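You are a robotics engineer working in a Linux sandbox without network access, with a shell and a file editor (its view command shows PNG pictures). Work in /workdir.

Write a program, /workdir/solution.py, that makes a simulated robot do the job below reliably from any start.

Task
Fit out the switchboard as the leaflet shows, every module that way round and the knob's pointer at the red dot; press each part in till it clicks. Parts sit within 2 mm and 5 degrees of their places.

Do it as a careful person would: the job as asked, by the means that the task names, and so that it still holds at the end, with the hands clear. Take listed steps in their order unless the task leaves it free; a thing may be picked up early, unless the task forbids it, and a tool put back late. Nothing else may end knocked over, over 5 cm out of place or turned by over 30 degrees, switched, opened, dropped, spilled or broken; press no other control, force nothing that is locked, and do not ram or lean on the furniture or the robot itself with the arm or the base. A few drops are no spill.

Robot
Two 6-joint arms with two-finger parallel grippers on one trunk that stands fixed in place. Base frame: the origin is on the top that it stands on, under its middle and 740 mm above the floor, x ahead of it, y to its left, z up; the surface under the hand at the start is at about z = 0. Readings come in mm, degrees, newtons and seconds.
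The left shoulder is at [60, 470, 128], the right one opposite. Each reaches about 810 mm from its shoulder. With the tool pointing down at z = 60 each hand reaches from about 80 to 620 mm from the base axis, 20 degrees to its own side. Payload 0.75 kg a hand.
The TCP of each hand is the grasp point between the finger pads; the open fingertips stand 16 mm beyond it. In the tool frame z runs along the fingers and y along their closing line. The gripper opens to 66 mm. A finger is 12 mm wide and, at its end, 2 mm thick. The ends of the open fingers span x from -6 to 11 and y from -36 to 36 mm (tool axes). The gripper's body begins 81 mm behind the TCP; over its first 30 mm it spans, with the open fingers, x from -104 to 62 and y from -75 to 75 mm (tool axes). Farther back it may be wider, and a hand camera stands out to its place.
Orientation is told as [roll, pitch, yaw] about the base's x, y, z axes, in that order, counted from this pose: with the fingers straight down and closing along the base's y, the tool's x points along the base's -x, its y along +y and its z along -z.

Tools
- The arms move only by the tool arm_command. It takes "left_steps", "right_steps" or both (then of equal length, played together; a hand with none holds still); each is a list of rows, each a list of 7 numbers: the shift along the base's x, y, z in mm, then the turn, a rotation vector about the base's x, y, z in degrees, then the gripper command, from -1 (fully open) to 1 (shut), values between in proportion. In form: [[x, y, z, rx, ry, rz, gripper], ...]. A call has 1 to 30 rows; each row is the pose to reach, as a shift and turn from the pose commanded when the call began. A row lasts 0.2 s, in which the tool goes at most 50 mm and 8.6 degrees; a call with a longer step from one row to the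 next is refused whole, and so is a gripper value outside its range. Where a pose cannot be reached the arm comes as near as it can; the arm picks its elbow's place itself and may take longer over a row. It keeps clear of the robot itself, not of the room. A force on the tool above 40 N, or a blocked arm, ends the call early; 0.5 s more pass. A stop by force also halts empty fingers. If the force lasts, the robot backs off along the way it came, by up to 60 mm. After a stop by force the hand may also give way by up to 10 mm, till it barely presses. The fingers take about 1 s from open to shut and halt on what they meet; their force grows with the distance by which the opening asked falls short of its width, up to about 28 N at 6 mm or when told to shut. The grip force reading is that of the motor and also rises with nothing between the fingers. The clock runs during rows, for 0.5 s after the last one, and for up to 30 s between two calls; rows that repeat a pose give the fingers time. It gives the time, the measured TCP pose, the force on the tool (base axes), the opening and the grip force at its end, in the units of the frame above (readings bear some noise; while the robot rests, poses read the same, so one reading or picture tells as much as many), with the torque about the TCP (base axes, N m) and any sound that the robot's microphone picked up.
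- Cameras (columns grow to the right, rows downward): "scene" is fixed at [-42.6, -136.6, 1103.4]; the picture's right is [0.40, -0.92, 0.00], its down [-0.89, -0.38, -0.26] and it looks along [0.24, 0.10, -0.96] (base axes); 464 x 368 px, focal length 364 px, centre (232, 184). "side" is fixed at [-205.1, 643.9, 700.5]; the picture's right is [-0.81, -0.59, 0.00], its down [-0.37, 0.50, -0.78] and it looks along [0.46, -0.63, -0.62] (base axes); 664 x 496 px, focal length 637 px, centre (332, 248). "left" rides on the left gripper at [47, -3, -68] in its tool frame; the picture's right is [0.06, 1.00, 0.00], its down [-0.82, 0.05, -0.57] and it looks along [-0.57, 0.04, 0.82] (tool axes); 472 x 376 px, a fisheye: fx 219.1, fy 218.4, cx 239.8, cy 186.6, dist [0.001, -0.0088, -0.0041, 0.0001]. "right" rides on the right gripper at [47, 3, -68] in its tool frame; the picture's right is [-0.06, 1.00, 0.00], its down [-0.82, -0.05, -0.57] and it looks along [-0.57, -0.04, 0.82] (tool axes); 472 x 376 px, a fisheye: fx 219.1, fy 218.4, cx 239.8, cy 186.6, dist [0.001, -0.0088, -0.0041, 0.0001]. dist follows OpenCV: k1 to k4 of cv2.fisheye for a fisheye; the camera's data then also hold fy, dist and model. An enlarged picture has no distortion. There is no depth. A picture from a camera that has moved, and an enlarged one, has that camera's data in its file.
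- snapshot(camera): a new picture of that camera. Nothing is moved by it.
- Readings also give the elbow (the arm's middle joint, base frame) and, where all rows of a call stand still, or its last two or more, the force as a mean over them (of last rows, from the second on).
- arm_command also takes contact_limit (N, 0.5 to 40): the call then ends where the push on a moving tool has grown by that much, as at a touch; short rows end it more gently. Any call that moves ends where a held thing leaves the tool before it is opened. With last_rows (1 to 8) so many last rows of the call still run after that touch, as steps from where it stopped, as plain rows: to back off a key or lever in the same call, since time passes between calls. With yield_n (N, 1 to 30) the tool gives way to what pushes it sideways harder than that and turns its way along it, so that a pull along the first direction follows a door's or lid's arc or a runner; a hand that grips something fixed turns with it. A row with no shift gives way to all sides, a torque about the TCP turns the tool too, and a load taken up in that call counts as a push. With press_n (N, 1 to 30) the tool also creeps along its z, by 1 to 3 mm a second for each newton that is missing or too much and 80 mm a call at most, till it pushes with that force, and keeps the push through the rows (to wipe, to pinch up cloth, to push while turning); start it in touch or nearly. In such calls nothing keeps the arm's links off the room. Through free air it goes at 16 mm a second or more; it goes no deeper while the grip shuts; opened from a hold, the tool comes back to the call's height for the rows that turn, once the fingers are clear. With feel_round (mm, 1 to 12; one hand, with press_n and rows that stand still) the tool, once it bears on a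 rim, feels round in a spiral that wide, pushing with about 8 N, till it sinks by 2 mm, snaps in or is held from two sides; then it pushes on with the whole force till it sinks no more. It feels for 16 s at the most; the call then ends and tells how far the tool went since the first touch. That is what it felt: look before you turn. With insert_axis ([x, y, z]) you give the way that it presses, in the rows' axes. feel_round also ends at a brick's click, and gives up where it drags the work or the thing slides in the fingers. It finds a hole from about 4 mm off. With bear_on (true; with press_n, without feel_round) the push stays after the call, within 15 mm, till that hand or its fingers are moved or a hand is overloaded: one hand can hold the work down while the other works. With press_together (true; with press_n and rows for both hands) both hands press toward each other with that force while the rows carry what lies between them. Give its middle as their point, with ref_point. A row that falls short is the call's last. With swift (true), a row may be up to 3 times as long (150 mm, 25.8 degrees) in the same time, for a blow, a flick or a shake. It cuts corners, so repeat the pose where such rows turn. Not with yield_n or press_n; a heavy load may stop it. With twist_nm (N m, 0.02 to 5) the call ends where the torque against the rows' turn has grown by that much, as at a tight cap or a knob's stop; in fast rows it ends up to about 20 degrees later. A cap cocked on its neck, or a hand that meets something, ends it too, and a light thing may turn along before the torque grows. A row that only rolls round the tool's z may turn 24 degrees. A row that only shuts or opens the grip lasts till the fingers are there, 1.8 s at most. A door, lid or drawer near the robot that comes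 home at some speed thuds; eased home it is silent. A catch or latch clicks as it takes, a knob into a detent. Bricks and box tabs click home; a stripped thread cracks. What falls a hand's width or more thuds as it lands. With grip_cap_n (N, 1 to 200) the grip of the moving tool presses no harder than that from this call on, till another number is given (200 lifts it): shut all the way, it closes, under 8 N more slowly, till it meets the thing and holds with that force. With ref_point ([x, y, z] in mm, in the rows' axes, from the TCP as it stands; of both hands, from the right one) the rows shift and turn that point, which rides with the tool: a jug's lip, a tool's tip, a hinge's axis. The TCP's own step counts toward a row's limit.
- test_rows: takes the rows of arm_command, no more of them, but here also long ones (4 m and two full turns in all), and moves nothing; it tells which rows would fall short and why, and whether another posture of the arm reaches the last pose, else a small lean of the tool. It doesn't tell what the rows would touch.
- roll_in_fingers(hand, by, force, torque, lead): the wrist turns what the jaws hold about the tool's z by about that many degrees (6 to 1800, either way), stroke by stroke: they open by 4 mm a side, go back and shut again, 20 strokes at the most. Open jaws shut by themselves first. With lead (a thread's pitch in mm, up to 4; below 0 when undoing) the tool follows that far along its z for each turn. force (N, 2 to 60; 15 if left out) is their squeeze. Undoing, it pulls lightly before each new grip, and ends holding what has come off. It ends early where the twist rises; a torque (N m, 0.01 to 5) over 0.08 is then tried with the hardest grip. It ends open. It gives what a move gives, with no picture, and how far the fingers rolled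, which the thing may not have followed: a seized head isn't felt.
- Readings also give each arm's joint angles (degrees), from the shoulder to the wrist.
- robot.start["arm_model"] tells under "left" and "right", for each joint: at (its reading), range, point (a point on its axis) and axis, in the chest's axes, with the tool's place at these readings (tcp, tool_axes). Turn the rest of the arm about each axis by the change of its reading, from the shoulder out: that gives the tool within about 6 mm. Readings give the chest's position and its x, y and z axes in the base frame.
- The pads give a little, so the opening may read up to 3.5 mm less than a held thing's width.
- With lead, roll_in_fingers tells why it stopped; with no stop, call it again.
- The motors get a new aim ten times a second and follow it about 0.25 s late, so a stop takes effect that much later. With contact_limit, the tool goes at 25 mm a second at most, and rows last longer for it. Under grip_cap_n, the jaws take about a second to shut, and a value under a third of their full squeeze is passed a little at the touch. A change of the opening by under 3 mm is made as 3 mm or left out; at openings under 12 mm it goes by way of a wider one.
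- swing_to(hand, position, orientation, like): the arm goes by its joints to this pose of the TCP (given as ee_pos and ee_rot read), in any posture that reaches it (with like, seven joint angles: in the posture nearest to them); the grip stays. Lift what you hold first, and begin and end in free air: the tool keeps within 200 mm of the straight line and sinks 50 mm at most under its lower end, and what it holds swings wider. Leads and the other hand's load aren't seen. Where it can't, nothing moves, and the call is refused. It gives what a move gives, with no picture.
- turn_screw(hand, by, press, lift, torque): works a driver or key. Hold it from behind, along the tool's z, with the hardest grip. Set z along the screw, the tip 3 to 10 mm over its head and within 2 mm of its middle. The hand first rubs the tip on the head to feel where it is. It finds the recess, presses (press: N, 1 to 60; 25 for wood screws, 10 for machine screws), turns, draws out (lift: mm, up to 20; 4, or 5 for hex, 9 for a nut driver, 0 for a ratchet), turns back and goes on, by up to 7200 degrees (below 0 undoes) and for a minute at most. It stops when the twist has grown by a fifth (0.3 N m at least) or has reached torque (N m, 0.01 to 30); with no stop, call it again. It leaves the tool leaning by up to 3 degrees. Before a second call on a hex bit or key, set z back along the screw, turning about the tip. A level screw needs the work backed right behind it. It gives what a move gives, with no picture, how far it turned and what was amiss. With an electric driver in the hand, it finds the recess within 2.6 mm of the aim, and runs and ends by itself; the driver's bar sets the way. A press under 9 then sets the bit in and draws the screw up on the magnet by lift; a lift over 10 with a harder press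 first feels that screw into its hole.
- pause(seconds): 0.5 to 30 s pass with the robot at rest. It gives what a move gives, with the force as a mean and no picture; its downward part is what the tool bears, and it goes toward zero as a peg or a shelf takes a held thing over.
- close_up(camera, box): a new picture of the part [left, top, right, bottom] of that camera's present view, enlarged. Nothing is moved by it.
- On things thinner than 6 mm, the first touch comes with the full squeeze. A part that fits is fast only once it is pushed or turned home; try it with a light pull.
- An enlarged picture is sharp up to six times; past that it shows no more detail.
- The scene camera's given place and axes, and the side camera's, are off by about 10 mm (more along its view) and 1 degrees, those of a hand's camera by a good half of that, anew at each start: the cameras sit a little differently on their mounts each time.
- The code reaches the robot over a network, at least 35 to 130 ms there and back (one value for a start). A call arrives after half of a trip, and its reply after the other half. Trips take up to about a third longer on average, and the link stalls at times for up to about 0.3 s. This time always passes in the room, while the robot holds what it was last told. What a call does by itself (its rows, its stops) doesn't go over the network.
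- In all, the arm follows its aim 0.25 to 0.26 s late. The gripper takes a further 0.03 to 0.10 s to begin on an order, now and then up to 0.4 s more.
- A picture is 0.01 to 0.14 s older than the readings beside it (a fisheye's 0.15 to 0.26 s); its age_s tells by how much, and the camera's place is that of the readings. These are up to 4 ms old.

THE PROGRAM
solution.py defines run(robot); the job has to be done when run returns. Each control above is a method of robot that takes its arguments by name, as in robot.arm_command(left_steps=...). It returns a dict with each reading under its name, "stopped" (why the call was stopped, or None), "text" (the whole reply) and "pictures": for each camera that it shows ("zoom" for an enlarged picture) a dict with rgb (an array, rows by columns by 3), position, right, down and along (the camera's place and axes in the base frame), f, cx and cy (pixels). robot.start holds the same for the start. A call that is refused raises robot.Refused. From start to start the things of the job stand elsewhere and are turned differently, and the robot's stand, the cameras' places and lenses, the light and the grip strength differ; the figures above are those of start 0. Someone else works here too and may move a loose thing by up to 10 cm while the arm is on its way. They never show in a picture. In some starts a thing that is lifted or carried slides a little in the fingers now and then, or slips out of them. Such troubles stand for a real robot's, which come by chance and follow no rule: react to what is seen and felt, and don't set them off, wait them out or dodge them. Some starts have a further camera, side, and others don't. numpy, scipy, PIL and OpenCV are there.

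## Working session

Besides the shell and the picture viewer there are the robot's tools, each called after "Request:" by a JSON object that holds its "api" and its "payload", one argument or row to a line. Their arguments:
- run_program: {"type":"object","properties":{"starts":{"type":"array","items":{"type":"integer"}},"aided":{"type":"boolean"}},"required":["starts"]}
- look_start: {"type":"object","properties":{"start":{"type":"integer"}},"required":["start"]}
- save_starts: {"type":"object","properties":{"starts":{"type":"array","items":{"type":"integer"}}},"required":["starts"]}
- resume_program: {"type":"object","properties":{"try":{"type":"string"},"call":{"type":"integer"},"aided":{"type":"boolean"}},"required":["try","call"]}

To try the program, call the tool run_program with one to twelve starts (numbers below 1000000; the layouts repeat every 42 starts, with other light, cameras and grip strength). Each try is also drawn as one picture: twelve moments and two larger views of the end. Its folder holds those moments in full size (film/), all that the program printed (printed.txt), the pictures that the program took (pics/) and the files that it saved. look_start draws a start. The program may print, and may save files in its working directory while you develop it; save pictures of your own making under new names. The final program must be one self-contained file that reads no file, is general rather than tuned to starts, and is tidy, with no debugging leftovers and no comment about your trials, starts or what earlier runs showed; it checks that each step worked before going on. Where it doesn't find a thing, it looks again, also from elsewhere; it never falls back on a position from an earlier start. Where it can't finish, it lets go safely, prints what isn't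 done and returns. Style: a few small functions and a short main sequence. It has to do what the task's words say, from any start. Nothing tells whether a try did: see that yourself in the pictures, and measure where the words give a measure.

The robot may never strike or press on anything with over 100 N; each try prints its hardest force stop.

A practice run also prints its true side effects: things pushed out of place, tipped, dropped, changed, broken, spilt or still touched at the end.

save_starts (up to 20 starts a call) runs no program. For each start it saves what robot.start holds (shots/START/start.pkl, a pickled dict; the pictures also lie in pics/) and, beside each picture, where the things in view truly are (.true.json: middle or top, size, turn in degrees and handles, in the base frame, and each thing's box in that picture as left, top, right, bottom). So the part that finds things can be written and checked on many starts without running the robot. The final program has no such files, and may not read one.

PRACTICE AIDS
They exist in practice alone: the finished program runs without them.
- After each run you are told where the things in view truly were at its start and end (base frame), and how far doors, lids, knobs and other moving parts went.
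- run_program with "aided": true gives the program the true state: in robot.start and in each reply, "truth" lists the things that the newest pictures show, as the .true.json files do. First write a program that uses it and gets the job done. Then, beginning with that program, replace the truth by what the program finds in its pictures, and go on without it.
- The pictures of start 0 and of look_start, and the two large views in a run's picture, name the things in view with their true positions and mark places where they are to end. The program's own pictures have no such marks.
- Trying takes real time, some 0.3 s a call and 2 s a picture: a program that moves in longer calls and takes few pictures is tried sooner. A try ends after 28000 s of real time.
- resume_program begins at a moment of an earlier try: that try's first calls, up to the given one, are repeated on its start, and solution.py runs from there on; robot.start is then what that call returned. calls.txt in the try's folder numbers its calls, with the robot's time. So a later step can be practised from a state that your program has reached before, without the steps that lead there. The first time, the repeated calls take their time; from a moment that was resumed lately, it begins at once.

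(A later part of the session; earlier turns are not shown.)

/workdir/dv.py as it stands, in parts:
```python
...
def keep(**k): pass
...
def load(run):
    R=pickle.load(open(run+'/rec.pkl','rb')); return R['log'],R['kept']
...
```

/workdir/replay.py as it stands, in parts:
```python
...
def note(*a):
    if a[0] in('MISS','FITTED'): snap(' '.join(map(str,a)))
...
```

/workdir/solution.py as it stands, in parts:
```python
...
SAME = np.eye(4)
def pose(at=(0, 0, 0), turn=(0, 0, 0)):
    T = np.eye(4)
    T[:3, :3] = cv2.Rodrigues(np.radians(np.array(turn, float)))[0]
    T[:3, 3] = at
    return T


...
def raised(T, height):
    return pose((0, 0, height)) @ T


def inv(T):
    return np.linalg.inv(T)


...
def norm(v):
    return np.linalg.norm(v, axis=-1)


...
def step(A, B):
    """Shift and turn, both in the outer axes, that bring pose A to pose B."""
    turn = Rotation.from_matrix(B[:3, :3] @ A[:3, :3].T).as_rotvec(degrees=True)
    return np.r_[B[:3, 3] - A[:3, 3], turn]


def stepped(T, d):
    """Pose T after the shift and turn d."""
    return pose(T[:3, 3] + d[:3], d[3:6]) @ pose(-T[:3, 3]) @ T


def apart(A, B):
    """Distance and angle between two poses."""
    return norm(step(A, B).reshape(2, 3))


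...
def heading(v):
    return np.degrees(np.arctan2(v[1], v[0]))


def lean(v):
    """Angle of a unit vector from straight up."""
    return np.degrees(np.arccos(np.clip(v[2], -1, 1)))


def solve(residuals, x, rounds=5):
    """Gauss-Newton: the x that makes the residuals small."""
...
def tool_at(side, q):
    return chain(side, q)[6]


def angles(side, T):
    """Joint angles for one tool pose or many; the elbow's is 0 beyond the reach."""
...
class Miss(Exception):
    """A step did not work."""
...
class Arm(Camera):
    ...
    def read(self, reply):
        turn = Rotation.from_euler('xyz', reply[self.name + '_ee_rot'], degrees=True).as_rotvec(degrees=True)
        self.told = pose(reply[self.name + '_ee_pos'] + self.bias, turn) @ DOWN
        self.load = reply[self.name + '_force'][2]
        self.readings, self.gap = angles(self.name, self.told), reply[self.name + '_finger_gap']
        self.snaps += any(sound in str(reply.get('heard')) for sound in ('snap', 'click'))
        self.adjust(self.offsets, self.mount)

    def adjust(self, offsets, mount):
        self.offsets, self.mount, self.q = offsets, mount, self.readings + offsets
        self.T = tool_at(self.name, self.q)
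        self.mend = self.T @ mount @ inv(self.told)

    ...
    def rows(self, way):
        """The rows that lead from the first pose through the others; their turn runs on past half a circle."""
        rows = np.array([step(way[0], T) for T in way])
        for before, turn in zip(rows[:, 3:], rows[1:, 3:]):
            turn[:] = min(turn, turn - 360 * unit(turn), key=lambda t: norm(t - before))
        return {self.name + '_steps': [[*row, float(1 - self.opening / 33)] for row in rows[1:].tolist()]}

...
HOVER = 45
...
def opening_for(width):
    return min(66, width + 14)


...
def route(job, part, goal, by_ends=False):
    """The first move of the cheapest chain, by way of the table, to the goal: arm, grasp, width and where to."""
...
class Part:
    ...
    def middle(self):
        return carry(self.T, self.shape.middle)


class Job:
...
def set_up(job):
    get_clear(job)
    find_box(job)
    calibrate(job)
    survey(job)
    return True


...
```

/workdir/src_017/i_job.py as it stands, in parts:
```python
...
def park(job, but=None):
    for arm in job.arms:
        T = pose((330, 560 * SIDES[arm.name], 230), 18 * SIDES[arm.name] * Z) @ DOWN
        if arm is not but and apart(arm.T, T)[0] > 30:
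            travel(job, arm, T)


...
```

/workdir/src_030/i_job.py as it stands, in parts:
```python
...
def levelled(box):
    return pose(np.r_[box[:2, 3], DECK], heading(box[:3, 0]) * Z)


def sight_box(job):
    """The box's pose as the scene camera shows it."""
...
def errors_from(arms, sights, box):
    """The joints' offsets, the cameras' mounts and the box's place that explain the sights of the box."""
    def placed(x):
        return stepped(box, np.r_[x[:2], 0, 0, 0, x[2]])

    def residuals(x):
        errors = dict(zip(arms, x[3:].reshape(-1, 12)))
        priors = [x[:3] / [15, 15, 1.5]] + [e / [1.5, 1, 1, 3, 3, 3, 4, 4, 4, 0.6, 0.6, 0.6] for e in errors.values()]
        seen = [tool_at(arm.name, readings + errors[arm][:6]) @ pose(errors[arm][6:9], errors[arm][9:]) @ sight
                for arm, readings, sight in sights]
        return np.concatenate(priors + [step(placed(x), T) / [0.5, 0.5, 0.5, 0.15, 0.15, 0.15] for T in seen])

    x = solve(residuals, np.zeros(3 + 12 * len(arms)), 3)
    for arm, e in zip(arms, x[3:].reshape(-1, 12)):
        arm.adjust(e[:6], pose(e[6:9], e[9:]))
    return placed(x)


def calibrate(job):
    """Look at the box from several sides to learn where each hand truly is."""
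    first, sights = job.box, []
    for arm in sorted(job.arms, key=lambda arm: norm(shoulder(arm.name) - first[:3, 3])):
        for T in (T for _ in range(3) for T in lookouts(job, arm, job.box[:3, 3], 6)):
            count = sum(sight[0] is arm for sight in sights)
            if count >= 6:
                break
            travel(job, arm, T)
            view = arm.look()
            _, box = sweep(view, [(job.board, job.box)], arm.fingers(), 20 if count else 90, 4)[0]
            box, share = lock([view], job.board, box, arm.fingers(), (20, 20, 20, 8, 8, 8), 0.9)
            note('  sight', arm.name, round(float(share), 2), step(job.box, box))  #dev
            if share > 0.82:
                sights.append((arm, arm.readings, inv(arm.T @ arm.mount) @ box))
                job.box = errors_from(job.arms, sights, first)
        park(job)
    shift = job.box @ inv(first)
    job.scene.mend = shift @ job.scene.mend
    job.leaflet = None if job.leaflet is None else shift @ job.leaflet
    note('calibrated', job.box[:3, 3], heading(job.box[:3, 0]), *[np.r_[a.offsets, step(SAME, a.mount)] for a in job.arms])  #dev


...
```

```bash
cd /workdir; cat > t22.py <<'E'
import pickle, numpy as np
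from solution import *
res=pickle.load(open('sights.pkl','rb'))
def fitit(sights,box):
    arms=['left','right']
    def placed(x): return stepped(box, np.r_[x[:2], 0, 0, 0, x[2]])
    def residuals(x):
        errors = dict(zip(arms, x[3:].reshape(-1, 12)))
        priors = [x[:3] / [15, 15, 1.5]] + [e / [1.5, 1, 1, 3, 3, 3, 4, 4, 4, 0.6, 0.6, 0.6] for e in errors.values()]
        seen = [tool_at(arm, readings + errors[arm][:6]) @ pose(errors[arm][6:9], errors[arm][9:]) @ sight for arm, readings, sight in sights]
        return np.concatenate(priors + [step(placed(x), T) / [0.5, 0.5, 0.5, 0.15, 0.15, 0.15] for T in seen])
    x = solve(residuals, np.zeros(27), 3)
    return x, norm(residuals(x)), placed(x)
rng=np.random.default_rng(0)
NORM=[];MOV=[]
for run,(sights,box) in res[:40]:
    NORM.append([fitit(sights[:k],box)[1] for k in (1,2,3,4,5,6,7,8,9,12)])
    x,_,B=fitit(sights,box); e=dict(zip(['left','right'],x[3:].reshape(2,12)))
    for mm in (10,25,50):
      k=rng.integers(1,12); a=rng.uniform(0,6.28); D=pose((mm*np.cos(a),mm*np.sin(a),0))
      def cam(n,r): return tool_at(n,r+e[n][:6])@pose(e[n][6:9],e[n][9:])
      s2=[(n,r,inv(cam(n,r))@D@cam(n,r)@s if i>=k else s) for i,(n,r,s) in enumerate(sights)]
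      MOV.append((mm,k,fitit(s2[:k+1],box)[1],fitit(s2[:k+2],box)[1],fitit(s2,box)[1]))
np.set_printoptions(precision=1,suppress=True,linewidth=200)
print(np.percentile(NORM,[50,90,100],axis=0))
M=np.array(MOV)
for mm in (10,25,50):
    m=M[M[:,0]==mm]; print(mm,np.percentile(m[:,2:],[0,10,50],axis=0).T.tolist())
    print(m[np.argsort(m[:,2])][:8,1:])
E
OMP_NUM_THREADS=1 timeout 570 python3 t22.py
```

```text
[[ 1.7  2.5  3.   3.5  4.1  4.5  4.8  5.5  6.2  7.6]
 [ 2.5  3.3  3.8  5.2  5.5  6.3  6.4  7.1  7.6  9.8]
 [ 2.9  4.5  4.8  6.5  7.1  7.5  7.8  8.9 10.3 11.2]]
10 [[2.87410423019641, 5.930867269157742, 13.3041952925992], [6.328125179184156, 10.388193801259538, 15.297839848584976], [14.237360580544646, 15.782128731225978, 17.992552228766414]]
[[ 1.   2.9  6.3 17.3]
 [ 1.   4.6  7.7 16. ]
 [ 1.   5.2  8.7 16. ]
 [ 3.   5.3  9.9 18.5]
 [ 3.   6.  13.1 18.9]
 [ 3.   8.4 10.4 16.1]
 [ 7.   8.5 11.3 17.3]
 [ 2.   9.3 12.9 18.7]]
25 [[4.512155703713463, 7.453960842699032, 26.134341906931553], [5.293980572956067, 11.311791119482512, 34.43587623431401], [8.066573476276599, 32.447742807401696, 39.968318180575835]]
[[ 6.   4.5 14.3 34. ]
 [ 6.   4.6  5.3  8.1]
 [ 6.   5.3  6.3 11.5]
 [ 6.   5.9  8.5 19.9]
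 [ 6.   7.6 10.  22.6]
 [ 7.   9.8 13.2 37.9]
 [ 1.  10.1 17.6 33.7]
 [ 7.  10.2 18.7 35.1]]
50 [[5.939816912423504, 16.15610047185391, 37.11518234275855], [8.69045548889681, 22.06777468744407, 59.928177563078165], [21.188228272363204, 70.94064746230781, 80.75494543055535]]
[[ 6.   5.9  8.7 21.2]
 [ 6.   6.7 17.9 51.4]
 [ 6.   6.8 11.3 25.9]
 [ 7.   9.4 16.  76.5]
 [ 7.  16.9 60.8 77.5]
 [ 1.  17.3 22.5 69.9]
 [ 1.  18.1 58.6 76. ]
 [ 2.  20.1 61.9 77.4]]
```

```bash
cd /workdir; python3 - <<'E'
p='src/i_job.py'; s=open(p).read()
s=s.replace('''    x = solve(residuals, np.zeros(3 + 12 * len(arms)), 3)
    for arm, e in''','''    x = solve(residuals, np.zeros(3 + 12 * len(arms)), 3)
    if norm(residuals(x)) > 20:
        raise Miss('the sights do not agree')
    for arm, e in''')
s=s.replace('''    first, sights = job.box, []
    for arm in sorted(''','''    first, sights = job.box, []
    for arm in job.arms:
        arm.adjust(np.zeros(6), SAME)
    for arm in sorted(''')
s=s.replace('''        park(job)
    shift = job.box @ inv(first)''','''        park(job)
        if (apart(levelled(sight_box(job)), first) > [4, 2]).any():
            raise Miss('the box has been moved meanwhile')
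    shift = job.box @ inv(first)''')
open(p,'w').write(s)
E
diff src_030/i_job.py src/i_job.py; ./make.sh final; grep -c "note(\|keep(\|#dev" solution.py
# repeatability of the scene's sighting: first and later sightings in recorded runs
for f in runs/02[2369]_*/notes.txt; do grep -E "^ *[0-9]+ (box|calibrated) \[" $f | head -4 | cut -c1-52 | tr '\n' '|'; echo; done | head -24
```

```text
117a118,119
>     if norm(residuals(x)) > 20:
>         raise Miss('the sights do not agree')
125a128,129
>     for arm in job.arms:
>         arm.adjust(np.zeros(6), SAME)
139a144,145
>         if (apart(levelled(sight_box(job)), first) > [4, 2]).any():
>             raise Miss('the box has been moved meanwhile')
1595 solution.py
0
   6 box [352.61 -42.54  33.36] 155.47 1.00|  51 calibrated [350.08 -54.32  40.  ] 154.50 [  0.2| 101 box [350.07 -54.31  39.95] 154.50 1.00| 803 box [350.96 -53.8   37.62] 154.57 0.93|
   6 box [209.19 -27.61  31.52] -171.16 1.00|  50 calibrated [209.91 -26.21  40.  ] -170.77 [ 0.6|
   6 box [324.74  40.93  27.18] -120.17 1.00|  50 calibrated [320.42  47.58  40.  ] -119.50 [ 1.1|  95 box [320.45  47.57  39.93] -119.49 1.00| 603 box [320.47  47.62  39.73] -119.58 1.00|
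   6 box [300.06  24.87  51.53] 156.15 1.00|  50 calibrated [293.54  44.67  40.  ] 157.45 [-0.13|
   6 box [320.81  12.93  52.67] 111.25 0.99|  50 calibrated [319.82   1.05  40.  ] 111.25 [ 0.45| 566 box [320.09   0.93  39.98] 111.27 0.96|
   6 box [369.07  59.99  44.53] -86.13 1.00|  50 calibrated [360.35  52.96  40.  ] -85.69 [ 0.18| 439 box [360.51  53.01  39.69] -85.66 1.00| 661 box [360.45  53.61  39.28] -85.61 0.99|
   6 box [259.48  46.01  38.75] -95.51 1.00|  51 calibrated [255.98  32.32  40.  ] -96.88 [ -0.7| 262 box [255.98  32.31  40.15] -96.87 1.00| 387 box [256.25  32.87  40.34] -96.78 1.00|
   6 box [356.86  53.41  45.64] -89.89 1.00|  51 calibrated [345.24  56.66  40.  ] -90.03 [ 0.42|
   6 box [322.65  10.46  38.38] -2.81 1.00|  51 calibrated [308.21  13.9   40.  ] -2.78 [ 2.49 | 138 box [308.3   13.89  39.87] -2.77 0.98|
   6 box [309.51 -73.59  18.13] -90.39 1.00|  50 calibrated [301.95 -53.48  40.  ] -90.32 [ 0.24| 481 box [301.63 -53.25  41.1 ] -90.27 0.97|
   6 box [296.79  51.99  36.17] -79.63 1.00|  50 calibrated [294.09  51.97  40.  ] -80.91 [-1.77| 438 box [294.15  51.7   40.18] -80.96 0.96|
   6 box [257.4   18.12  37.5 ] -90.00 1.00|  51 calibrated [275.08   3.82  40.  ] -89.57 [ 0.67| 326 box [274.99   3.85  40.85] -89.60 0.96|
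   6 box [334.32   1.9   30.75] 90.53 1.00|  50 calibrated [320.65   9.12  40.  ] 89.81 [ 0.   |
   6 box [219.45  38.44  30.39] -91.09 1.00|  50 calibrated [217.26  32.63  40.  ] -90.52 [ 0.36| 566 box [217.42  32.3   39.77] -90.61 1.00|
   6 box [259.93  -0.74  29.75] 95.24 1.00|  51 calibrated [251.62  10.85  40.  ] 95.61 [-0.25 |
   6 box [296.93  75.25  17.64] -88.12 1.00|  50 calibrated [296.19  63.01  40.  ] -87.77 [-1.04|
   6 box [273.9  -62.25  26.42] -81.91 1.00|  50 calibrated [254.7  -38.12  40.  ] -81.40 [-0.36| 213 box [254.52 -37.67  40.11] -81.29 0.99|
   6 box [248.77 -43.12  18.81] 179.54 1.00|  51 calibrated [253.47 -54.17  40.  ] 178.26 [-0.04|
   6 box [371.13 -71.45  39.89] 86.48 1.00|  50 calibrated [385.77 -62.34  40.  ] 88.05 [ 1.71 |
   6 box [359.52  37.04  37.62] 98.51 0.99|  50 calibrated [339.06  35.04  40.  ] 98.70 [ 0.08 |
   6 box [310.34 -38.09  18.01] -89.74 1.00|  51 calibrated [319.38 -49.09  40.  ] -89.11 [ 1.48| 673 box [319.4  -49.09  40.4 ] -89.15 0.99|
   6 box [262.81  -3.23  28.85] -169.33 1.00|  51 calibrated [263.33 -13.99  40.  ] -170.61 [-0.5| 624 box [263.8  -13.9   38.87] -170.60 0.97|
   6 box [373.83 -37.55  52.31] -174.58 1.00|  50 calibrated [362.83 -22.08  40.  ] -174.45 [ 0.0| 142 box [362.84 -22.1   40.06] -174.47 0.98|
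   6 box [320.17  -8.07  27.36] -89.32 1.00|  51 calibrated [353.53  -6.63  40.  ] -88.09 [ 0.17| 139 box [353.55  -6.67  39.92] -88.11 0.98| 449 box [353.53  -6.37  40.09] -88.06 0.99|
```

Request:
{"api": "run_program", "payload": {
  "starts": [134,168,169,170,171,172,173,174,175,177,180,181]
}}

```text
start 134: the program ran to its end; ended at 1141 s after 885 calls; force stops 0; side effects: none; picture: runs/031_start134/film.png
truly, at the start (base frame, mm): switch box middle [231.0, 0.0, 20.0], turned -90.0 degrees; light switch module middle [156.0, -164.0, 10.0], turned -176.0 degrees; light switch module middle [230.0, 170.0, 10.0], turned -119.0 degrees; light switch module middle [92.0, 242.0, 10.0], turned -133.0 degrees; bell push module middle [237.0, -297.0, 15.0], turned -87.0 degrees; light switch module middle [82.0, 162.0, 10.0], turned 174.0 degrees; light switch module middle [140.0, -259.0, 10.0], turned 160.0 degrees; fan regulator module middle [261.0, 323.0, 20.0], turned 177.0 degrees; fuse module middle [70.0, -126.0, 15.0], turned -5.0 degrees; power switch module middle [153.0, 317.0, 10.0], turned 140.0 degrees; socket module middle [262.0, -228.0, 15.0], turned 103.0 degrees; power switch module middle [-54.0, -207.0, 10.0], turned 45.0 degrees; socket module middle [88.0, 51.0, 15.0], turned -162.0 degrees; regulator knob middle [159.0, -348.0, 9.0], turned -135.0 degrees; cover frame middle [387.0, 259.0, 8.0], turned -101.0 degrees; cover frame middle [352.0, -298.0, 12.0], turned -88.0 degrees
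truly, at the end (base frame, mm): switch box middle [231.0, 0.0, 20.0], turned -90.0 degrees; light switch module middle [263.0, -11.0, 35.0], turned -90.0 degrees; light switch module middle [263.0, 56.0, 35.0], turned -90.0 degrees; light switch module middle [263.0, 79.0, 35.0], turned -90.0 degrees; bell push module middle [263.0, 11.0, 35.0], turned -90.0 degrees; light switch module middle [263.0, 34.0, 35.0], turned -90.0 degrees; light switch module middle [263.0, -34.0, 35.0], turned -90.0 degrees; fan regulator module middle [263.0, -67.0, 40.0], turned -90.0 degrees; fuse module middle [177.0, 68.0, 35.0], turned -90.0 degrees; power switch module middle [177.0, 34.0, 35.0], turned -90.0 degrees; socket module middle [177.0, -67.0, 35.0], turned -90.0 degrees; power switch module middle [177.0, -33.0, 35.0], turned -90.0 degrees; socket module middle [177.0, 0.0, 35.0], turned -90.0 degrees; regulator knob middle [263.0, -67.0, 58.0], turned -91.0 degrees; cover frame middle [177.0, 0.0, 44.0], turned -90.0 degrees; cover frame middle [263.0, 0.0, 44.0], turned -90.0 degrees

start 168: the program ran to its end; ended at 1500 s after 3747 calls; force stops 0; side effects: none; picture: runs/031_start168/film.png
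truly, at the start (base frame, mm): switch box middle [201.0, -34.0, 20.0], turned -85.0 degrees; light switch module middle [118.0, -209.0, 15.0], turned -59.0 degrees; light switch module middle [351.0, 18.0, 15.0], turned -84.0 degrees; light switch module middle [134.0, 293.0, 10.0], turned 96.0 degrees; bell push module middle [242.0, -316.0, 10.0], turned -103.0 degrees; light switch module middle [-60.0, 76.0, 10.0], turned -67.0 degrees; light switch module middle [158.0, -288.0, 10.0], turned 132.0 degrees; fan regulator module middle [253.0, 279.0, 20.0], turned 45.0 degrees; fuse module middle [-49.0, -135.0, 15.0], turned -58.0 degrees; power switch module middle [239.0, 169.0, 10.0], turned 12.0 degrees; socket module middle [235.0, -227.0, 15.0], turned -85.0 degrees; power switch module middle [168.0, -383.0, 15.0], turned -72.0 degrees; socket module middle [165.0, 138.0, 15.0], turned -94.0 degrees; regulator knob middle [60.0, -323.0, 9.0], turned -46.0 degrees; cover frame middle [380.0, 260.0, 9.0], turned -81.0 degrees; cover frame middle [367.0, -331.0, 12.0], turned -104.0 degrees
truly, at the end (base frame, mm): switch box middle [201.0, -34.0, 20.0], turned -85.0 degrees; light switch module middle [234.0, -43.0, 35.0], turned -85.0 degrees; light switch module middle [230.0, 2.0, 35.0], turned -85.0 degrees; light switch module middle [226.0, 47.0, 35.0], turned -85.0 degrees; bell push module middle [232.0, -20.0, 35.0], turned -85.0 degrees; light switch module middle [228.0, 25.0, 35.0], turned -85.0 degrees; light switch module middle [236.0, -65.0, 35.0], turned -85.0 degrees; fan regulator module middle [238.0, -99.0, 40.0], turned -85.0 degrees; fuse module middle [-49.0, -135.0, 15.0], turned -58.0 degrees; power switch module middle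 [144.0, -5.0, 35.0], turned -85.0 degrees; socket module middle [152.0, -106.0, 35.0], turned -85.0 degrees; power switch module middle [168.0, -383.0, 15.0], turned -72.0 degrees; socket module middle [147.0, -38.0, 35.0], turned -85.0 degrees; regulator knob middle [60.0, -323.0, 9.0], turned -46.0 degrees; cover frame middle [380.0, 260.0, 9.0], turned -81.0 degrees; cover frame middle [367.0, -331.0, 12.0], turned -104.0 degrees
Not done: power, fuse, knob, frame, frame

start 169: the program ran to its end; ended at 1462 s after 1075 calls; force stops 0; side effects: none; picture: runs/031_start169/film.png
truly, at the start (base frame, mm): switch box middle [291.0, -135.0, 20.0], turned -83.0 degrees; light switch module middle [172.0, -379.0, 10.0], turned -128.0 degrees; light switch module middle [476.0, -46.0, 10.0], turned -105.0 degrees; light switch module middle [77.0, 115.0, 10.0], turned 59.0 degrees; bell push module middle [306.0, -456.0, 10.0], turned -147.0 degrees; light switch module middle [86.0, -78.0, 10.0], turned 82.0 degrees; light switch module middle [254.0, -369.0, 10.0], turned 152.0 degrees; fan regulator module middle [337.0, 171.0, 20.0], turned -93.0 degrees; fuse module middle [52.0, -278.0, 15.0], turned 39.0 degrees; power switch module middle [310.0, 46.0, 10.0], turned 19.0 degrees; socket module middle [349.0, -334.0, 15.0], turned -90.0 degrees; power switch module middle [193.0, -496.0, 10.0], turned 156.0 degrees; socket module middle [208.0, 60.0, 15.0], turned 78.0 degrees; regulator knob middle [344.0, -518.0, 9.0], turned -16.0 degrees; cover frame middle [442.0, 141.0, 12.0], turned -87.0 degrees; cover frame middle [515.0, -448.0, 8.0], turned -118.0 degrees
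truly, at the end (base frame, mm): switch box middle [291.0, -136.0, 20.0], turned -83.0 degrees; light switch module middle [327.0, -165.0, 35.0], turned -82.0 degrees; light switch module middle [316.0, -76.0, 35.0], turned -83.0 degrees; light switch module middle [312.0, -54.0, 36.0], turned -83.0 degrees; bell push module middle [321.0, -121.0, 35.0], turned -83.0 degrees; light switch module middle [318.0, -98.0, 36.0], turned -83.0 degrees; light switch module middle [324.0, -143.0, 35.0], turned -83.0 degrees; fan regulator module middle [331.0, -199.0, 40.0], turned -82.0 degrees; fuse module middle [229.0, -76.0, 35.0], turned -83.0 degrees; power switch module middle [233.0, -109.0, 36.0], turned -83.0 degrees; socket module middle [246.0, -209.0, 35.0], turned -83.0 degrees; power switch module middle [242.0, -176.0, 35.0], turned -83.0 degrees; socket module middle [237.0, -143.0, 35.0], turned -83.0 degrees; regulator knob middle [331.0, -199.0, 58.0], turned -83.0 degrees; cover frame middle [323.0, -132.0, 44.0], turned -82.0 degrees; cover frame middle [237.0, -143.0, 44.0], turned -83.0 degrees

start 170: the program ran to its end; ended at 1298 s after 971 calls; force stops 0; side effects: none; picture: runs/031_start170/film.png
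truly, at the start (base frame, mm): switch box middle [335.0, 14.0, 20.0], turned -91.0 degrees; light switch module middle [282.0, -194.0, 10.0], turned -77.0 degrees; light switch module middle [398.0, 191.0, 10.0], turned 95.0 degrees; light switch module middle [198.0, 383.0, 10.0], turned -131.0 degrees; bell push module middle [346.0, -284.0, 10.0], turned -86.0 degrees; light switch module middle [236.0, 202.0, 10.0], turned -137.0 degrees; light switch module middle [233.0, -280.0, 10.0], turned 66.0 degrees; fan regulator module middle [290.0, 304.0, 20.0], turned 174.0 degrees; fuse module middle [170.0, -10.0, 15.0], turned -110.0 degrees; power switch module middle [359.0, 415.0, 10.0], turned -128.0 degrees; socket module middle [362.0, -156.0, 15.0], turned 178.0 degrees; power switch module middle [100.0, -87.0, 10.0], turned -50.0 degrees; socket module middle [320.0, 237.0, 15.0], turned 12.0 degrees; regulator knob middle [173.0, -390.0, 9.0], turned 28.0 degrees; cover frame middle [442.0, 347.0, 12.0], turned -95.0 degrees; cover frame middle [440.0, -240.0, 12.0], turned -90.0 degrees
truly, at the end (base frame, mm): switch box middle [335.0, 13.0, 20.0], turned -91.0 degrees; light switch module middle [367.0, 2.0, 35.0], turned -91.0 degrees; light switch module middle [367.0, 47.0, 35.0], turned -91.0 degrees; light switch module middle [368.0, 92.0, 35.0], turned -91.0 degrees; bell push module middle [367.0, 24.0, 36.0], turned -91.0 degrees; light switch module middle [368.0, 69.0, 35.0], turned -91.0 degrees; light switch module middle [366.0, -21.0, 36.0], turned -91.0 degrees; fan regulator module middle [365.0, -55.0, 40.0], turned -91.0 degrees; fuse module middle [282.0, 82.0, 35.0], turned -91.0 degrees; power switch module middle [281.0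, 48.0, 35.0], turned -91.0 degrees; socket module middle [279.0, -53.0, 35.0], turned -91.0 degrees; power switch module middle [280.0, -19.0, 35.0], turned -91.0 degrees; socket module middle [281.0, 14.0, 35.0], turned -91.0 degrees; regulator knob middle [365.0, -55.0, 58.0], turned -91.0 degrees; cover frame middle [281.0, 14.0, 44.0], turned -91.0 degrees; cover frame middle [367.0, 13.0, 44.0], turned -91.0 degrees

start 171: the program ran to its end; ended at 1304 s after 964 calls; force stops 0; side effects: none; picture: runs/031_start171/film.png
truly, at the start (base frame, mm): switch box middle [374.0, -63.0, 20.0], turned -4.0 degrees; light switch module middle [122.0, -161.0, 10.0], turned 85.0 degrees; light switch module middle [375.0, 95.0, 10.0], turned 64.0 degrees; light switch module middle [74.0, 234.0, 10.0], turned -122.0 degrees; bell push module middle [343.0, -331.0, 15.0], turned -91.0 degrees; light switch module middle [90.0, 13.0, 10.0], turned -72.0 degrees; light switch module middle [159.0, -227.0, 10.0], turned -119.0 degrees; fan regulator module middle [344.0, 197.0, 20.0], turned 32.0 degrees; fuse module middle [72.0, -272.0, 15.0], turned -10.0 degrees; power switch module middle [190.0, 213.0, 10.0], turned 160.0 degrees; socket module middle [305.0, -227.0, 15.0], turned -90.0 degrees; power switch module middle [191.0, -381.0, 10.0], turned -159.0 degrees; socket module middle [210.0, 125.0, 15.0], turned 107.0 degrees; regulator knob middle [321.0, -420.0, 9.0], turned 79.0 degrees; cover frame middle [492.0, 265.0, 9.0], turned -87.0 degrees; cover frame middle [440.0, -324.0, 12.0], turned -103.0 degrees
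truly, at the end (base frame, mm): switch box middle [374.0, -62.0, 20.0], turned -4.0 degrees; light switch module middle [388.0, -31.0, 35.0], turned -4.0 degrees; light switch module middle [321.0, -26.0, 35.0], turned -4.0 degrees; light switch module middle [298.0, -24.0, 35.0], turned -5.0 degrees; bell push module middle [365.0, -29.0, 35.0], turned -4.0 degrees; light switch module middle [343.0, -28.0, 35.0], turned -4.0 degrees; light switch module middle [410.0, -33.0, 35.0], turned -4.0 degrees; fan regulator module middle [444.0, -36.0, 40.0], turned -4.0 degrees; fuse module middle [303.0, -111.0, 35.0], turned -4.0 degrees; power switch module middle [336.0, -113.0, 35.0], turned -4.0 degrees; socket module middle [437.0, -121.0, 35.0], turned -4.0 degrees; power switch module middle [404.0, -119.0, 35.0], turned -5.0 degrees; socket module middle [370.0, -116.0, 35.0], turned -4.0 degrees; regulator knob middle [444.0, -36.0, 58.0], turned -6.0 degrees; cover frame middle [377.0, -30.0, 44.0], turned -4.0 degrees; cover frame middle [370.0, -116.0, 44.0], turned 175.0 degrees

start 172: the program ran to its end; ended at 1408 s after 1011 calls; force stops 0; side effects: none; picture: runs/031_start172/film.png
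truly, at the start (base frame, mm): switch box middle [352.0, -57.0, 20.0], turned 26.0 degrees; light switch module middle [233.0, -249.0, 10.0], turned 4.0 degrees; light switch module middle [294.0, 140.0, 10.0], turned 65.0 degrees; light switch module middle [101.0, 267.0, 10.0], turned -63.0 degrees; bell push module middle [322.0, -320.0, 10.0], turned 95.0 degrees; light switch module middle [83.0, 97.0, 10.0], turned -108.0 degrees; light switch module middle [290.0, -418.0, 10.0], turned -143.0 degrees; fan regulator module middle [349.0, 268.0, 20.0], turned -101.0 degrees; fuse module middle [43.0, -110.0, 15.0], turned -7.0 degrees; power switch module middle [369.0, 188.0, 10.0], turned 120.0 degrees; socket module middle [356.0, -259.0, 15.0], turned -96.0 degrees; power switch module middle [75.0, -268.0, 10.0], turned -27.0 degrees; socket module middle [161.0, 138.0, 15.0], turned 180.0 degrees; regulator knob middle [245.0, -310.0, 9.0], turned -28.0 degrees; cover frame middle [443.0, 255.0, 12.0], turned -91.0 degrees; cover frame middle [442.0, -325.0, 12.0], turned -98.0 degrees
truly, at the end (base frame, mm): switch box middle [352.0, -58.0, 20.0], turned 27.0 degrees; light switch module middle [368.0, -14.0, 35.0], turned 27.0 degrees; light switch module middle [307.0, -44.0, 35.0], turned 26.0 degrees; light switch module middle [348.0, -24.0, 35.0], turned 27.0 degrees; bell push module middle [328.0, -34.0, 35.0], turned 27.0 degrees; light switch module middle [287.0, -54.0, 35.0], turned 27.0 degrees; light switch module middle [267.0, -64.0, 35.0], turned 27.0 degrees; fan regulator module middle [398.0, 1.0, 40.0], turned 27.0 degrees; fuse module middle [316.0, -136.0, 35.0], turned 27.0 degrees; power switch module middle [406.0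, -91.0, 35.0], turned 27.0 degrees; socket module middle [376.0, -106.0, 35.0], turned 27.0 degrees; power switch module middle [346.0, -121.0, 35.0], turned 27.0 degrees; socket module middle [436.0, -76.0, 35.0], turned 27.0 degrees; regulator knob middle [398.0, 1.0, 58.0], turned 27.0 degrees; cover frame middle [338.0, -29.0, 44.0], turned -154.0 degrees; cover frame middle [376.0, -106.0, 44.0], turned -153.0 degrees

start 173: the program ran to its end; ended at 1119 s after 906 calls; force stops 0; side effects: none; picture: runs/031_start173/film.png
truly, at the start (base frame, mm): switch box middle [355.0, 29.0, 20.0], turned 5.0 degrees; light switch module middle [240.0, -126.0, 10.0], turned -10.0 degrees; light switch module middle [383.0, 202.0, 10.0], turned -121.0 degrees; light switch module middle [100.0, 184.0, 10.0], turned 81.0 degrees; bell push module middle [327.0, -280.0, 10.0], turned 75.0 degrees; light switch module middle [195.0, 159.0, 10.0], turned 7.0 degrees; light switch module middle [220.0, -257.0, 15.0], turned -87.0 degrees; fan regulator module middle [274.0, 393.0, 20.0], turned -44.0 degrees; fuse module middle [153.0, -99.0, 15.0], turned -21.0 degrees; power switch module middle [256.0, 297.0, 10.0], turned -83.0 degrees; socket module middle [320.0, -157.0, 15.0], turned -18.0 degrees; power switch module middle [63.0, -199.0, 10.0], turned 55.0 degrees; socket module middle [277.0, 230.0, 15.0], turned -118.0 degrees; regulator knob middle [320.0, -350.0, 9.0], turned -144.0 degrees; cover frame middle [479.0, 317.0, 10.0], turned -87.0 degrees; cover frame middle [446.0, -231.0, 12.0], turned -86.0 degrees
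truly, at the end (base frame, mm): switch box middle [355.0, 29.0, 20.0], turned 5.0 degrees; light switch module middle [297.0, 56.0, 35.0], turned 5.0 degrees; light switch module middle [364.0, 62.0, 35.0], turned 5.0 degrees; light switch module middle [319.0, 58.0, 35.0], turned 5.0 degrees; bell push module middle [342.0, 60.0, 35.0], turned 5.0 degrees; light switch module middle [386.0, 64.0, 35.0], turned 5.0 degrees; light switch module middle [274.0, 55.0, 35.0], turned 5.0 degrees; fan regulator module middle [420.0, 67.0, 40.0], turned 5.0 degrees; fuse module middle [293.0, -30.0, 35.0], turned 5.0 degrees; power switch module middle [393.0, -22.0, 35.0], turned 5.0 degrees; socket module middle [360.0, -25.0, 35.0], turned 5.0 degrees; power switch module middle [326.0, -27.0, 35.0], turned 5.0 degrees; socket module middle [427.0, -19.0, 35.0], turned 5.0 degrees; regulator knob middle [420.0, 67.0, 58.0], turned 5.0 degrees; cover frame middle [353.0, 61.0, 44.0], turned 5.0 degrees; cover frame middle [360.0, -25.0, 44.0], turned 5.0 degrees

start 174: the program ran to its end; ended at 1163 s after 935 calls; force stops 0; side effects: none; picture: runs/031_start174/film.png
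truly, at the start (base frame, mm): switch box middle [367.0, -9.0, 20.0], turned 86.0 degrees; light switch module middle [220.0, -127.0, 15.0], turned -120.0 degrees; light switch module middle [330.0, 179.0, 10.0], turned 9.0 degrees; light switch module middle [49.0, 227.0, 10.0], turned 89.0 degrees; bell push module middle [348.0, -351.0, 10.0], turned -42.0 degrees; light switch module middle [168.0, 207.0, 10.0], turned -119.0 degrees; light switch module middle [180.0, -216.0, 10.0], turned 33.0 degrees; fan regulator module middle [217.0, 100.0, 20.0], turned -105.0 degrees; fuse module middle [26.0, -156.0, 15.0], turned 39.0 degrees; power switch module middle [284.0, 306.0, 10.0], turned -75.0 degrees; socket module middle [365.0, -278.0, 15.0], turned -112.0 degrees; power switch module middle [19.0, -299.0, 10.0], turned -152.0 degrees; socket module middle [257.0, 181.0, 15.0], turned 35.0 degrees; regulator knob middle [287.0, -414.0, 9.0], turned 54.0 degrees; cover frame middle [455.0, 256.0, 11.0], turned -88.0 degrees; cover frame middle [444.0, -348.0, 12.0], turned -89.0 degrees
truly, at the end (base frame, mm): switch box middle [368.0, -9.0, 20.0], turned 86.0 degrees; light switch module middle [332.0, -63.0, 35.0], turned 85.0 degrees; light switch module middle [333.0, -40.0, 35.0], turned 86.0 degrees; light switch module middle [338.0, 27.0, 35.0], turned 86.0 degrees; bell push module middle [335.0, -18.0, 36.0], turned 86.0 degrees; light switch module middle [337.0, 5.0, 35.0], turned 86.0 degrees; light switch module middle [330.0, -85.0, 35.0], turned 86.0 degrees; fan regulator module middle [341.0, 61.0, 40.0], turned 86.0 degrees; fuse module middle [417.0, -80.0, 35.0], turned 86.0 degrees; power switch module middle [425.0, 21.0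, 35.0], turned 86.0 degrees; socket module middle [422.0, -13.0, 35.0], turned 86.0 degrees; power switch module middle [419.0, -47.0, 35.0], turned 86.0 degrees; socket module middle [427.0, 54.0, 35.0], turned 86.0 degrees; regulator knob middle [341.0, 61.0, 58.0], turned 87.0 degrees; cover frame middle [336.0, -6.0, 44.0], turned -95.0 degrees; cover frame middle [422.0, -13.0, 44.0], turned -94.0 degrees

start 175: the program ran to its end; ended at 1192 s after 898 calls; force stops 0; side effects: none; picture: runs/031_start175/film.png
truly, at the start (base frame, mm): switch box middle [331.0, 50.0, 20.0], turned -90.0 degrees; light switch module middle [170.0, -73.0, 10.0], turned -41.0 degrees; light switch module middle [350.0, 254.0, 15.0], turned -61.0 degrees; light switch module middle [29.0, 206.0, 10.0], turned 24.0 degrees; bell push module middle [277.0, -202.0, 10.0], turned 12.0 degrees; light switch module middle [139.0, 98.0, 10.0], turned 14.0 degrees; light switch module middle [244.0, -268.0, 10.0], turned 94.0 degrees; fan regulator module middle [266.0, 316.0, 20.0], turned 176.0 degrees; fuse module middle [89.0, -90.0, 15.0], turned 47.0 degrees; power switch module middle [291.0, 372.0, 10.0], turned -88.0 degrees; socket module middle [339.0, -128.0, 15.0], turned 71.0 degrees; power switch module middle [169.0, -302.0, 10.0], turned -65.0 degrees; socket module middle [228.0, 231.0, 15.0], turned -73.0 degrees; regulator knob middle [346.0, -375.0, 9.0], turned 84.0 degrees; cover frame middle [446.0, 331.0, 12.0], turned -92.0 degrees; cover frame middle [445.0, -230.0, 12.0], turned -97.0 degrees
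truly, at the end (base frame, mm): switch box middle [331.0, 50.0, 20.0], turned -90.0 degrees; light switch module middle [363.0, 38.0, 35.0], turned -90.0 degrees; light switch module middle [363.0, 128.0, 35.0], turned -91.0 degrees; light switch module middle [363.0, 106.0, 35.0], turned -90.0 degrees; bell push module middle [363.0, 61.0, 35.0], turned -90.0 degrees; light switch module middle [363.0, 83.0, 35.0], turned -90.0 degrees; light switch module middle [363.0, 16.0, 35.0], turned -90.0 degrees; fan regulator module middle [363.0, -18.0, 40.0], turned -90.0 degrees; fuse module middle [277.0, 117.0, 35.0], turned -90.0 degrees; power switch module middle [277.0, 83.0, 35.0], turned -90.0 degrees; socket module middle [277.0, -18.0, 35.0], turned -90.0 degrees; power switch module middle [277.0, 16.0, 35.0], turned -90.0 degrees; socket module middle [277.0, 50.0, 35.0], turned -90.0 degrees; regulator knob middle [363.0, -18.0, 58.0], turned -90.0 degrees; cover frame middle [277.0, 50.0, 44.0], turned -90.0 degrees; cover frame middle [363.0, 50.0, 44.0], turned -90.0 degrees

start 177: the program ran to its end; ended at 1145 s after 874 calls; force stops 0; side effects: none; picture: runs/031_start177/film.png
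truly, at the start (base frame, mm): switch box middle [329.0, -12.0, 20.0], turned -101.0 degrees; light switch module middle [110.0, -140.0, 15.0], turned -76.0 degrees; light switch module middle [299.0, 167.0, 15.0], turned -86.0 degrees; light switch module middle [118.0, 150.0, 10.0], turned 54.0 degrees; bell push module middle [243.0, -327.0, 15.0], turned -81.0 degrees; light switch module middle [1.0, 129.0, 10.0], turned -4.0 degrees; light switch module middle [244.0, -228.0, 15.0], turned -118.0 degrees; fan regulator module middle [233.0, 305.0, 20.0], turned -64.0 degrees; fuse module middle [-22.0, -122.0, 15.0], turned 2.0 degrees; power switch module middle [93.0, 331.0, 10.0], turned 30.0 degrees; socket module middle [313.0, -207.0, 15.0], turned -71.0 degrees; power switch module middle [153.0, -337.0, 10.0], turned -36.0 degrees; socket module middle [220.0, 182.0, 15.0], turned 4.0 degrees; regulator knob middle [250.0, -379.0, 9.0], turned -96.0 degrees; cover frame middle [391.0, 294.0, 12.0], turned -86.0 degrees; cover frame middle [417.0, -290.0, 8.0], turned -102.0 degrees
truly, at the end (base frame, mm): switch box middle [329.0, -12.0, 20.0], turned -101.0 degrees; light switch module middle [359.0, -29.0, 35.0], turned -101.0 degrees; light switch module middle [376.0, 59.0, 35.0], turned -101.0 degrees; light switch module middle [372.0, 37.0, 35.0], turned -101.0 degrees; bell push module middle [363.0, -7.0, 36.0], turned -101.0 degrees; light switch module middle [367.0, 15.0, 35.0], turned -101.0 degrees; light switch module middle [354.0, -51.0, 35.0], turned -101.0 degrees; fan regulator module middle [348.0, -84.0, 40.0], turned -101.0 degrees; fuse module middle [289.0, 64.0, 35.0], turned -101.0 degrees; power switch module middle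 [283.0, 31.0, 35.0], turned -101.0 degrees; socket module middle [264.0, -68.0, 35.0], turned -101.0 degrees; power switch module middle [270.0, -35.0, 35.0], turned -101.0 degrees; socket module middle [276.0, -2.0, 35.0], turned -101.0 degrees; regulator knob middle [348.0, -84.0, 58.0], turned -102.0 degrees; cover frame middle [276.0, -2.0, 44.0], turned -101.0 degrees; cover frame middle [361.0, -18.0, 44.0], turned -101.0 degrees

start 180: the program ran to its end; ended at 1290 s after 969 calls; force stops 0; side effects: none; picture: runs/031_start180/film.png
truly, at the start (base frame, mm): switch box middle [346.0, -63.0, 20.0], turned 155.0 degrees; light switch module middle [245.0, -260.0, 10.0], turned 162.0 degrees; light switch module middle [245.0, 126.0, 15.0], turned -80.0 degrees; light switch module middle [280.0, 295.0, 10.0], turned -99.0 degrees; bell push module middle [316.0, -330.0, 15.0], turned -108.0 degrees; light switch module middle [96.0, -26.0, 10.0], turned -166.0 degrees; light switch module middle [82.0, -265.0, 10.0], turned 116.0 degrees; fan regulator module middle [357.0, 213.0, 20.0], turned -87.0 degrees; fuse module middle [91.0, -164.0, 15.0], turned 139.0 degrees; power switch module middle [262.0, 179.0, 15.0], turned -121.0 degrees; socket module middle [337.0, -261.0, 15.0], turned 32.0 degrees; power switch module middle [179.0, -302.0, 15.0], turned -84.0 degrees; socket module middle [157.0, 153.0, 15.0], turned -109.0 degrees; regulator knob middle [308.0, -447.0, 9.0], turned -87.0 degrees; cover frame middle [436.0, 251.0, 12.0], turned -96.0 degrees; cover frame middle [473.0, -361.0, 9.0], turned -98.0 degrees
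truly, at the end (base frame, mm): switch box middle [370.0, 29.0, 20.0], turned 155.0 degrees; light switch module middle [428.0, -33.0, 35.0], turned 155.0 degrees; light switch module middle [387.0, -15.0, 35.0], turned 155.0 degrees; light switch module middle [347.0, 5.0, 35.0], turned 155.0 degrees; bell push module middle [367.0, -5.0, 35.0], turned 155.0 degrees; light switch module middle [408.0, -24.0, 35.0], turned 155.0 degrees; light switch module middle [326.0, 14.0, 35.0], turned 155.0 degrees; fan regulator module middle [296.0, 29.0, 40.0], turned 155.0 degrees; fuse module middle [454.0, 49.0, 35.0], turned 155.0 degrees; power switch module middle [363.0, 92.0, 35.0], turned 155.0 degrees; socket module middle [393.0, 78.0, 35.0], turned 155.0 degrees; power switch module middle [424.0, 63.0, 35.0], turned 155.0 degrees; socket module middle [332.0, 106.0, 35.0], turned 155.0 degrees; regulator knob middle [296.0, 29.0, 58.0], turned 155.0 degrees; cover frame middle [393.0, 78.0, 44.0], turned -25.0 degrees; cover frame middle [357.0, 0.0, 44.0], turned -25.0 degrees

start 181: the program ran to its end; ended at 1071 s after 862 calls; force stops 0; side effects: none; picture: runs/031_start181/film.png
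truly, at the start (base frame, mm): switch box middle [213.0, -37.0, 20.0], turned -171.0 degrees; light switch module middle [395.0, -138.0, 15.0], turned -69.0 degrees; light switch module middle [333.0, 145.0, 10.0], turned -165.0 degrees; light switch module middle [29.0, 157.0, 10.0], turned -170.0 degrees; bell push module middle [356.0, -332.0, 15.0], turned -103.0 degrees; light switch module middle [110.0, 194.0, 10.0], turned -33.0 degrees; light switch module middle [253.0, -260.0, 15.0], turned -86.0 degrees; fan regulator module middle [324.0, 307.0, 20.0], turned 149.0 degrees; fuse module middle [170.0, -243.0, 15.0], turned -101.0 degrees; power switch module middle [230.0, 298.0, 10.0], turned 107.0 degrees; socket module middle [356.0, -244.0, 15.0], turned 141.0 degrees; power switch module middle [21.0, -252.0, 10.0], turned 63.0 degrees; socket module middle [230.0, 162.0, 15.0], turned -106.0 degrees; regulator knob middle [295.0, -410.0, 9.0], turned 132.0 degrees; cover frame middle [440.0, 126.0, 10.0], turned -99.0 degrees; cover frame middle [529.0, -327.0, 4.0], turned -73.0 degrees
truly, at the end (base frame, mm): switch box middle [213.0, -37.0, 20.0], turned -172.0 degrees; light switch module middle [206.0, -71.0, 35.0], turned -172.0 degrees; light switch module middle [251.0, -64.0, 35.0], turned -172.0 degrees; light switch module middle [273.0, -61.0, 35.0], turned -171.0 degrees; bell push module middle [228.0, -67.0, 35.0], turned -172.0 degrees; light switch module middle [295.0, -58.0, 35.0], turned -172.0 degrees; light switch module middle [184.0, -74.0, 35.0], turned -172.0 degrees; fan regulator module middle [151.0, -79.0, 40.0], turned -172.0 degrees; fuse module middle [272.0, 26.0, 35.0], turned -172.0 degrees; power switch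 module middle [238.0, 21.0, 36.0], turned -172.0 degrees; socket module middle [138.0, 6.0, 35.0], turned -172.0 degrees; power switch module middle [171.0, 11.0, 35.0], turned -172.0 degrees; socket module middle [205.0, 16.0, 35.0], turned -172.0 degrees; regulator knob middle [151.0, -79.0, 58.0], turned -172.0 degrees; cover frame middle [205.0, 16.0, 44.0], turned -172.0 degrees; cover frame middle [217.0, -69.0, 44.0], turned 8.0 degrees
```

```bash
cd /workdir; for d in runs/031_*; do cp solution.py $d/; done; cp solution.py final_031.py; rm -rf src_031; cp -r src src_031; awk '{print $4}' runs/031_start168/calls.txt | sort | uniq -c; awk '{k=$4; if(k!=p){if(p!="")printf "%s%d@%d ", substr(p,1,1), n, s; n=0; s=$1}; n++; p=k}' runs/031_start168/calls.txt | tr ' ' '\n' | awk -F@ '$2>540 && $2<1300' | tr '\n' ' ' | cut -c1-2500
```

```text
    349 arm_command
    283 close_up
    157 snapshot
   2958 test_rows
t1@541 a1@542 t1@543 a1@544 s1@545 c1@546 t1@547 a5@548 t1@553 a1@554 s1@555 c1@556 a1@557 s1@558 c1@559 a1@560 s1@561 c1@562 a1@563 s1@564 c1@565 a14@566 s1@580 c1@581 t1@582 a1@583 t1@584 a1@585 s1@586 c1@587 t1@588 a5@589 t1@594 a1@595 s1@596 c1@597 t1@598 a5@599 t1@604 a1@605 s1@606 c1@607 t1@608 a5@609 t1@614 a1@615 s1@616 c1@617 a1@618 s1@619 c1@620 a1@621 s1@622 c1@623 a1@624 s1@625 c1@626 a13@627 s1@640 c1@641 t1@642 a1@643 t109@644 s1@753 c1@754 s1@755 c4@756 t119@760 s1@879 c1@880 s1@881 c3@882 s1@885 c7@886 t115@893 s1@1008 c1@1009 s1@1010 c4@1011 t113@1015 s1@1128 c1@1129 s1@1130 c5@1131 s1@1136 c5@1137 t116@1142 s1@1258 c1@1259 s1@1260 c3@1261 t118@1264 
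```

View /workdir/runs/031_start168/film.png

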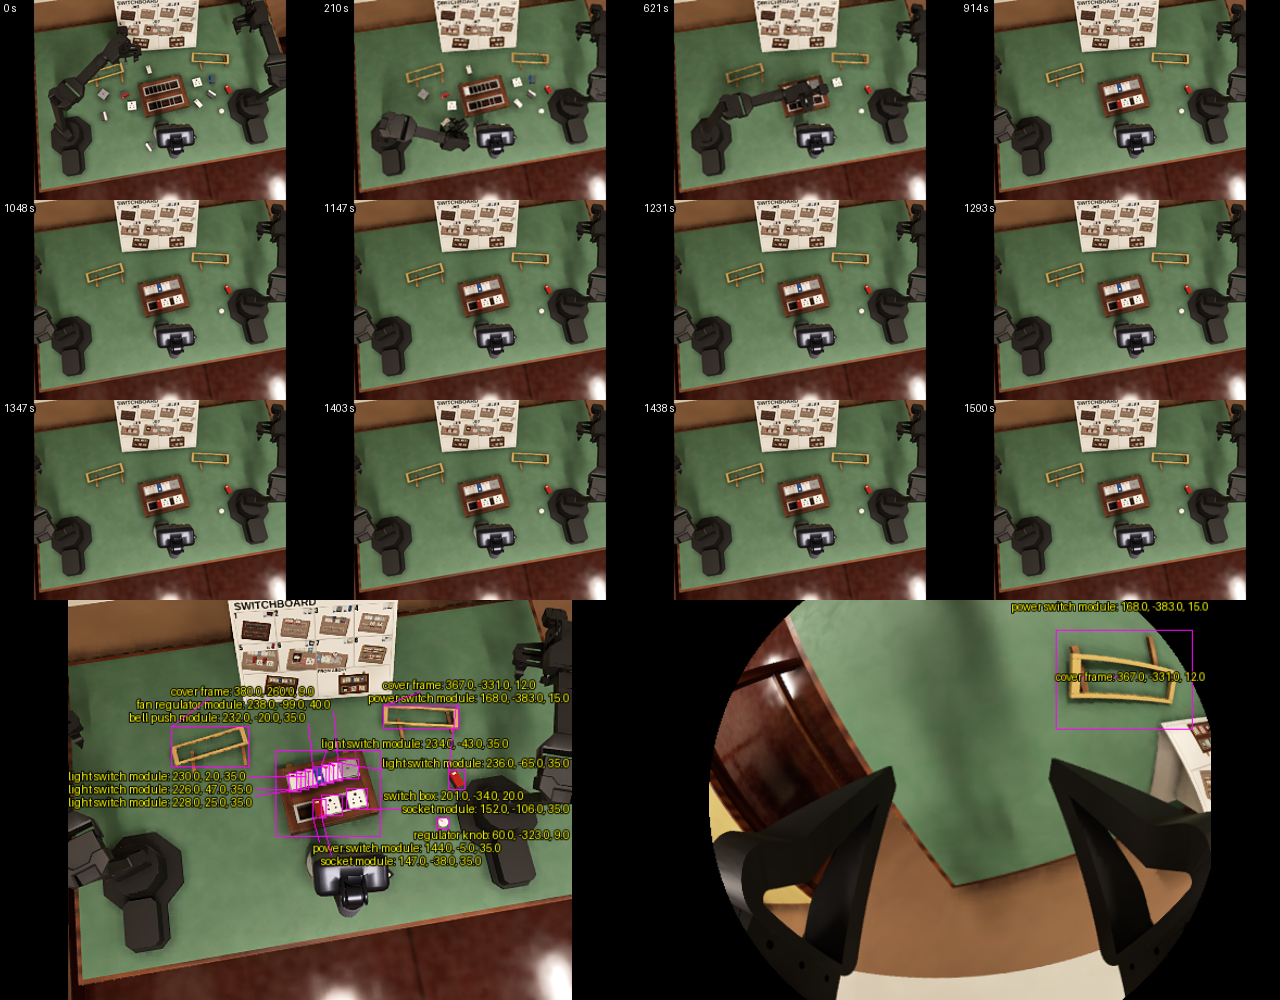

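```bash
cd /workdir; cat > exp11.py <<'E'


def _probe(robot):
    job = Job(robot)
    set_up(job)
    keepers = [p for p in job.parts if p.kind in ('frame', 'knob', 'fuse') or (p.kind == 'power' and p.middle[1] < -300)]
    job.parts = keepers
    part = [p for p in keepers if p.kind == 'power'][0]
    note('part', part.T[:3, 3], heading(part.T[:3, 0]), lean(part.T[:3, 2]))
    place = [pl for k, pl in job.todo if k == 'power'][1]
    import collections
    for n in range(10):
        arm, grasp, width, stop = route(job, part, job.box @ place)
        T = raised(part.T @ grasp, HOVER)
        arm.opening = opening_for(width)
        q = angles(arm.name, T)
        note('try', n, arm.name, width, T[:3, 3], T[:3, 2], q, stop is None)
        for h in (0, 30, 60, 100, 150):
            E = raised(T, h); qe = angles(arm.name, E)
            path = list(np.linspace(arm.q, qe, 25)[1:])
            aims, _ = arm.aims(path)
            way = [tool_at(arm.name, a) for a in aims[np.linspace(0, len(aims) - 1, min(31, len(aims))).astype(int)]]
            note('   ', h, qe, robot.test_rows(**arm.rows(way))['text'][:420])
        job.failed.append(T)
_run = _probe
E
cat src/*.py rec.py exp11.py > solution.py; python3 -c "import solution"
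```

```text
(no output)
```

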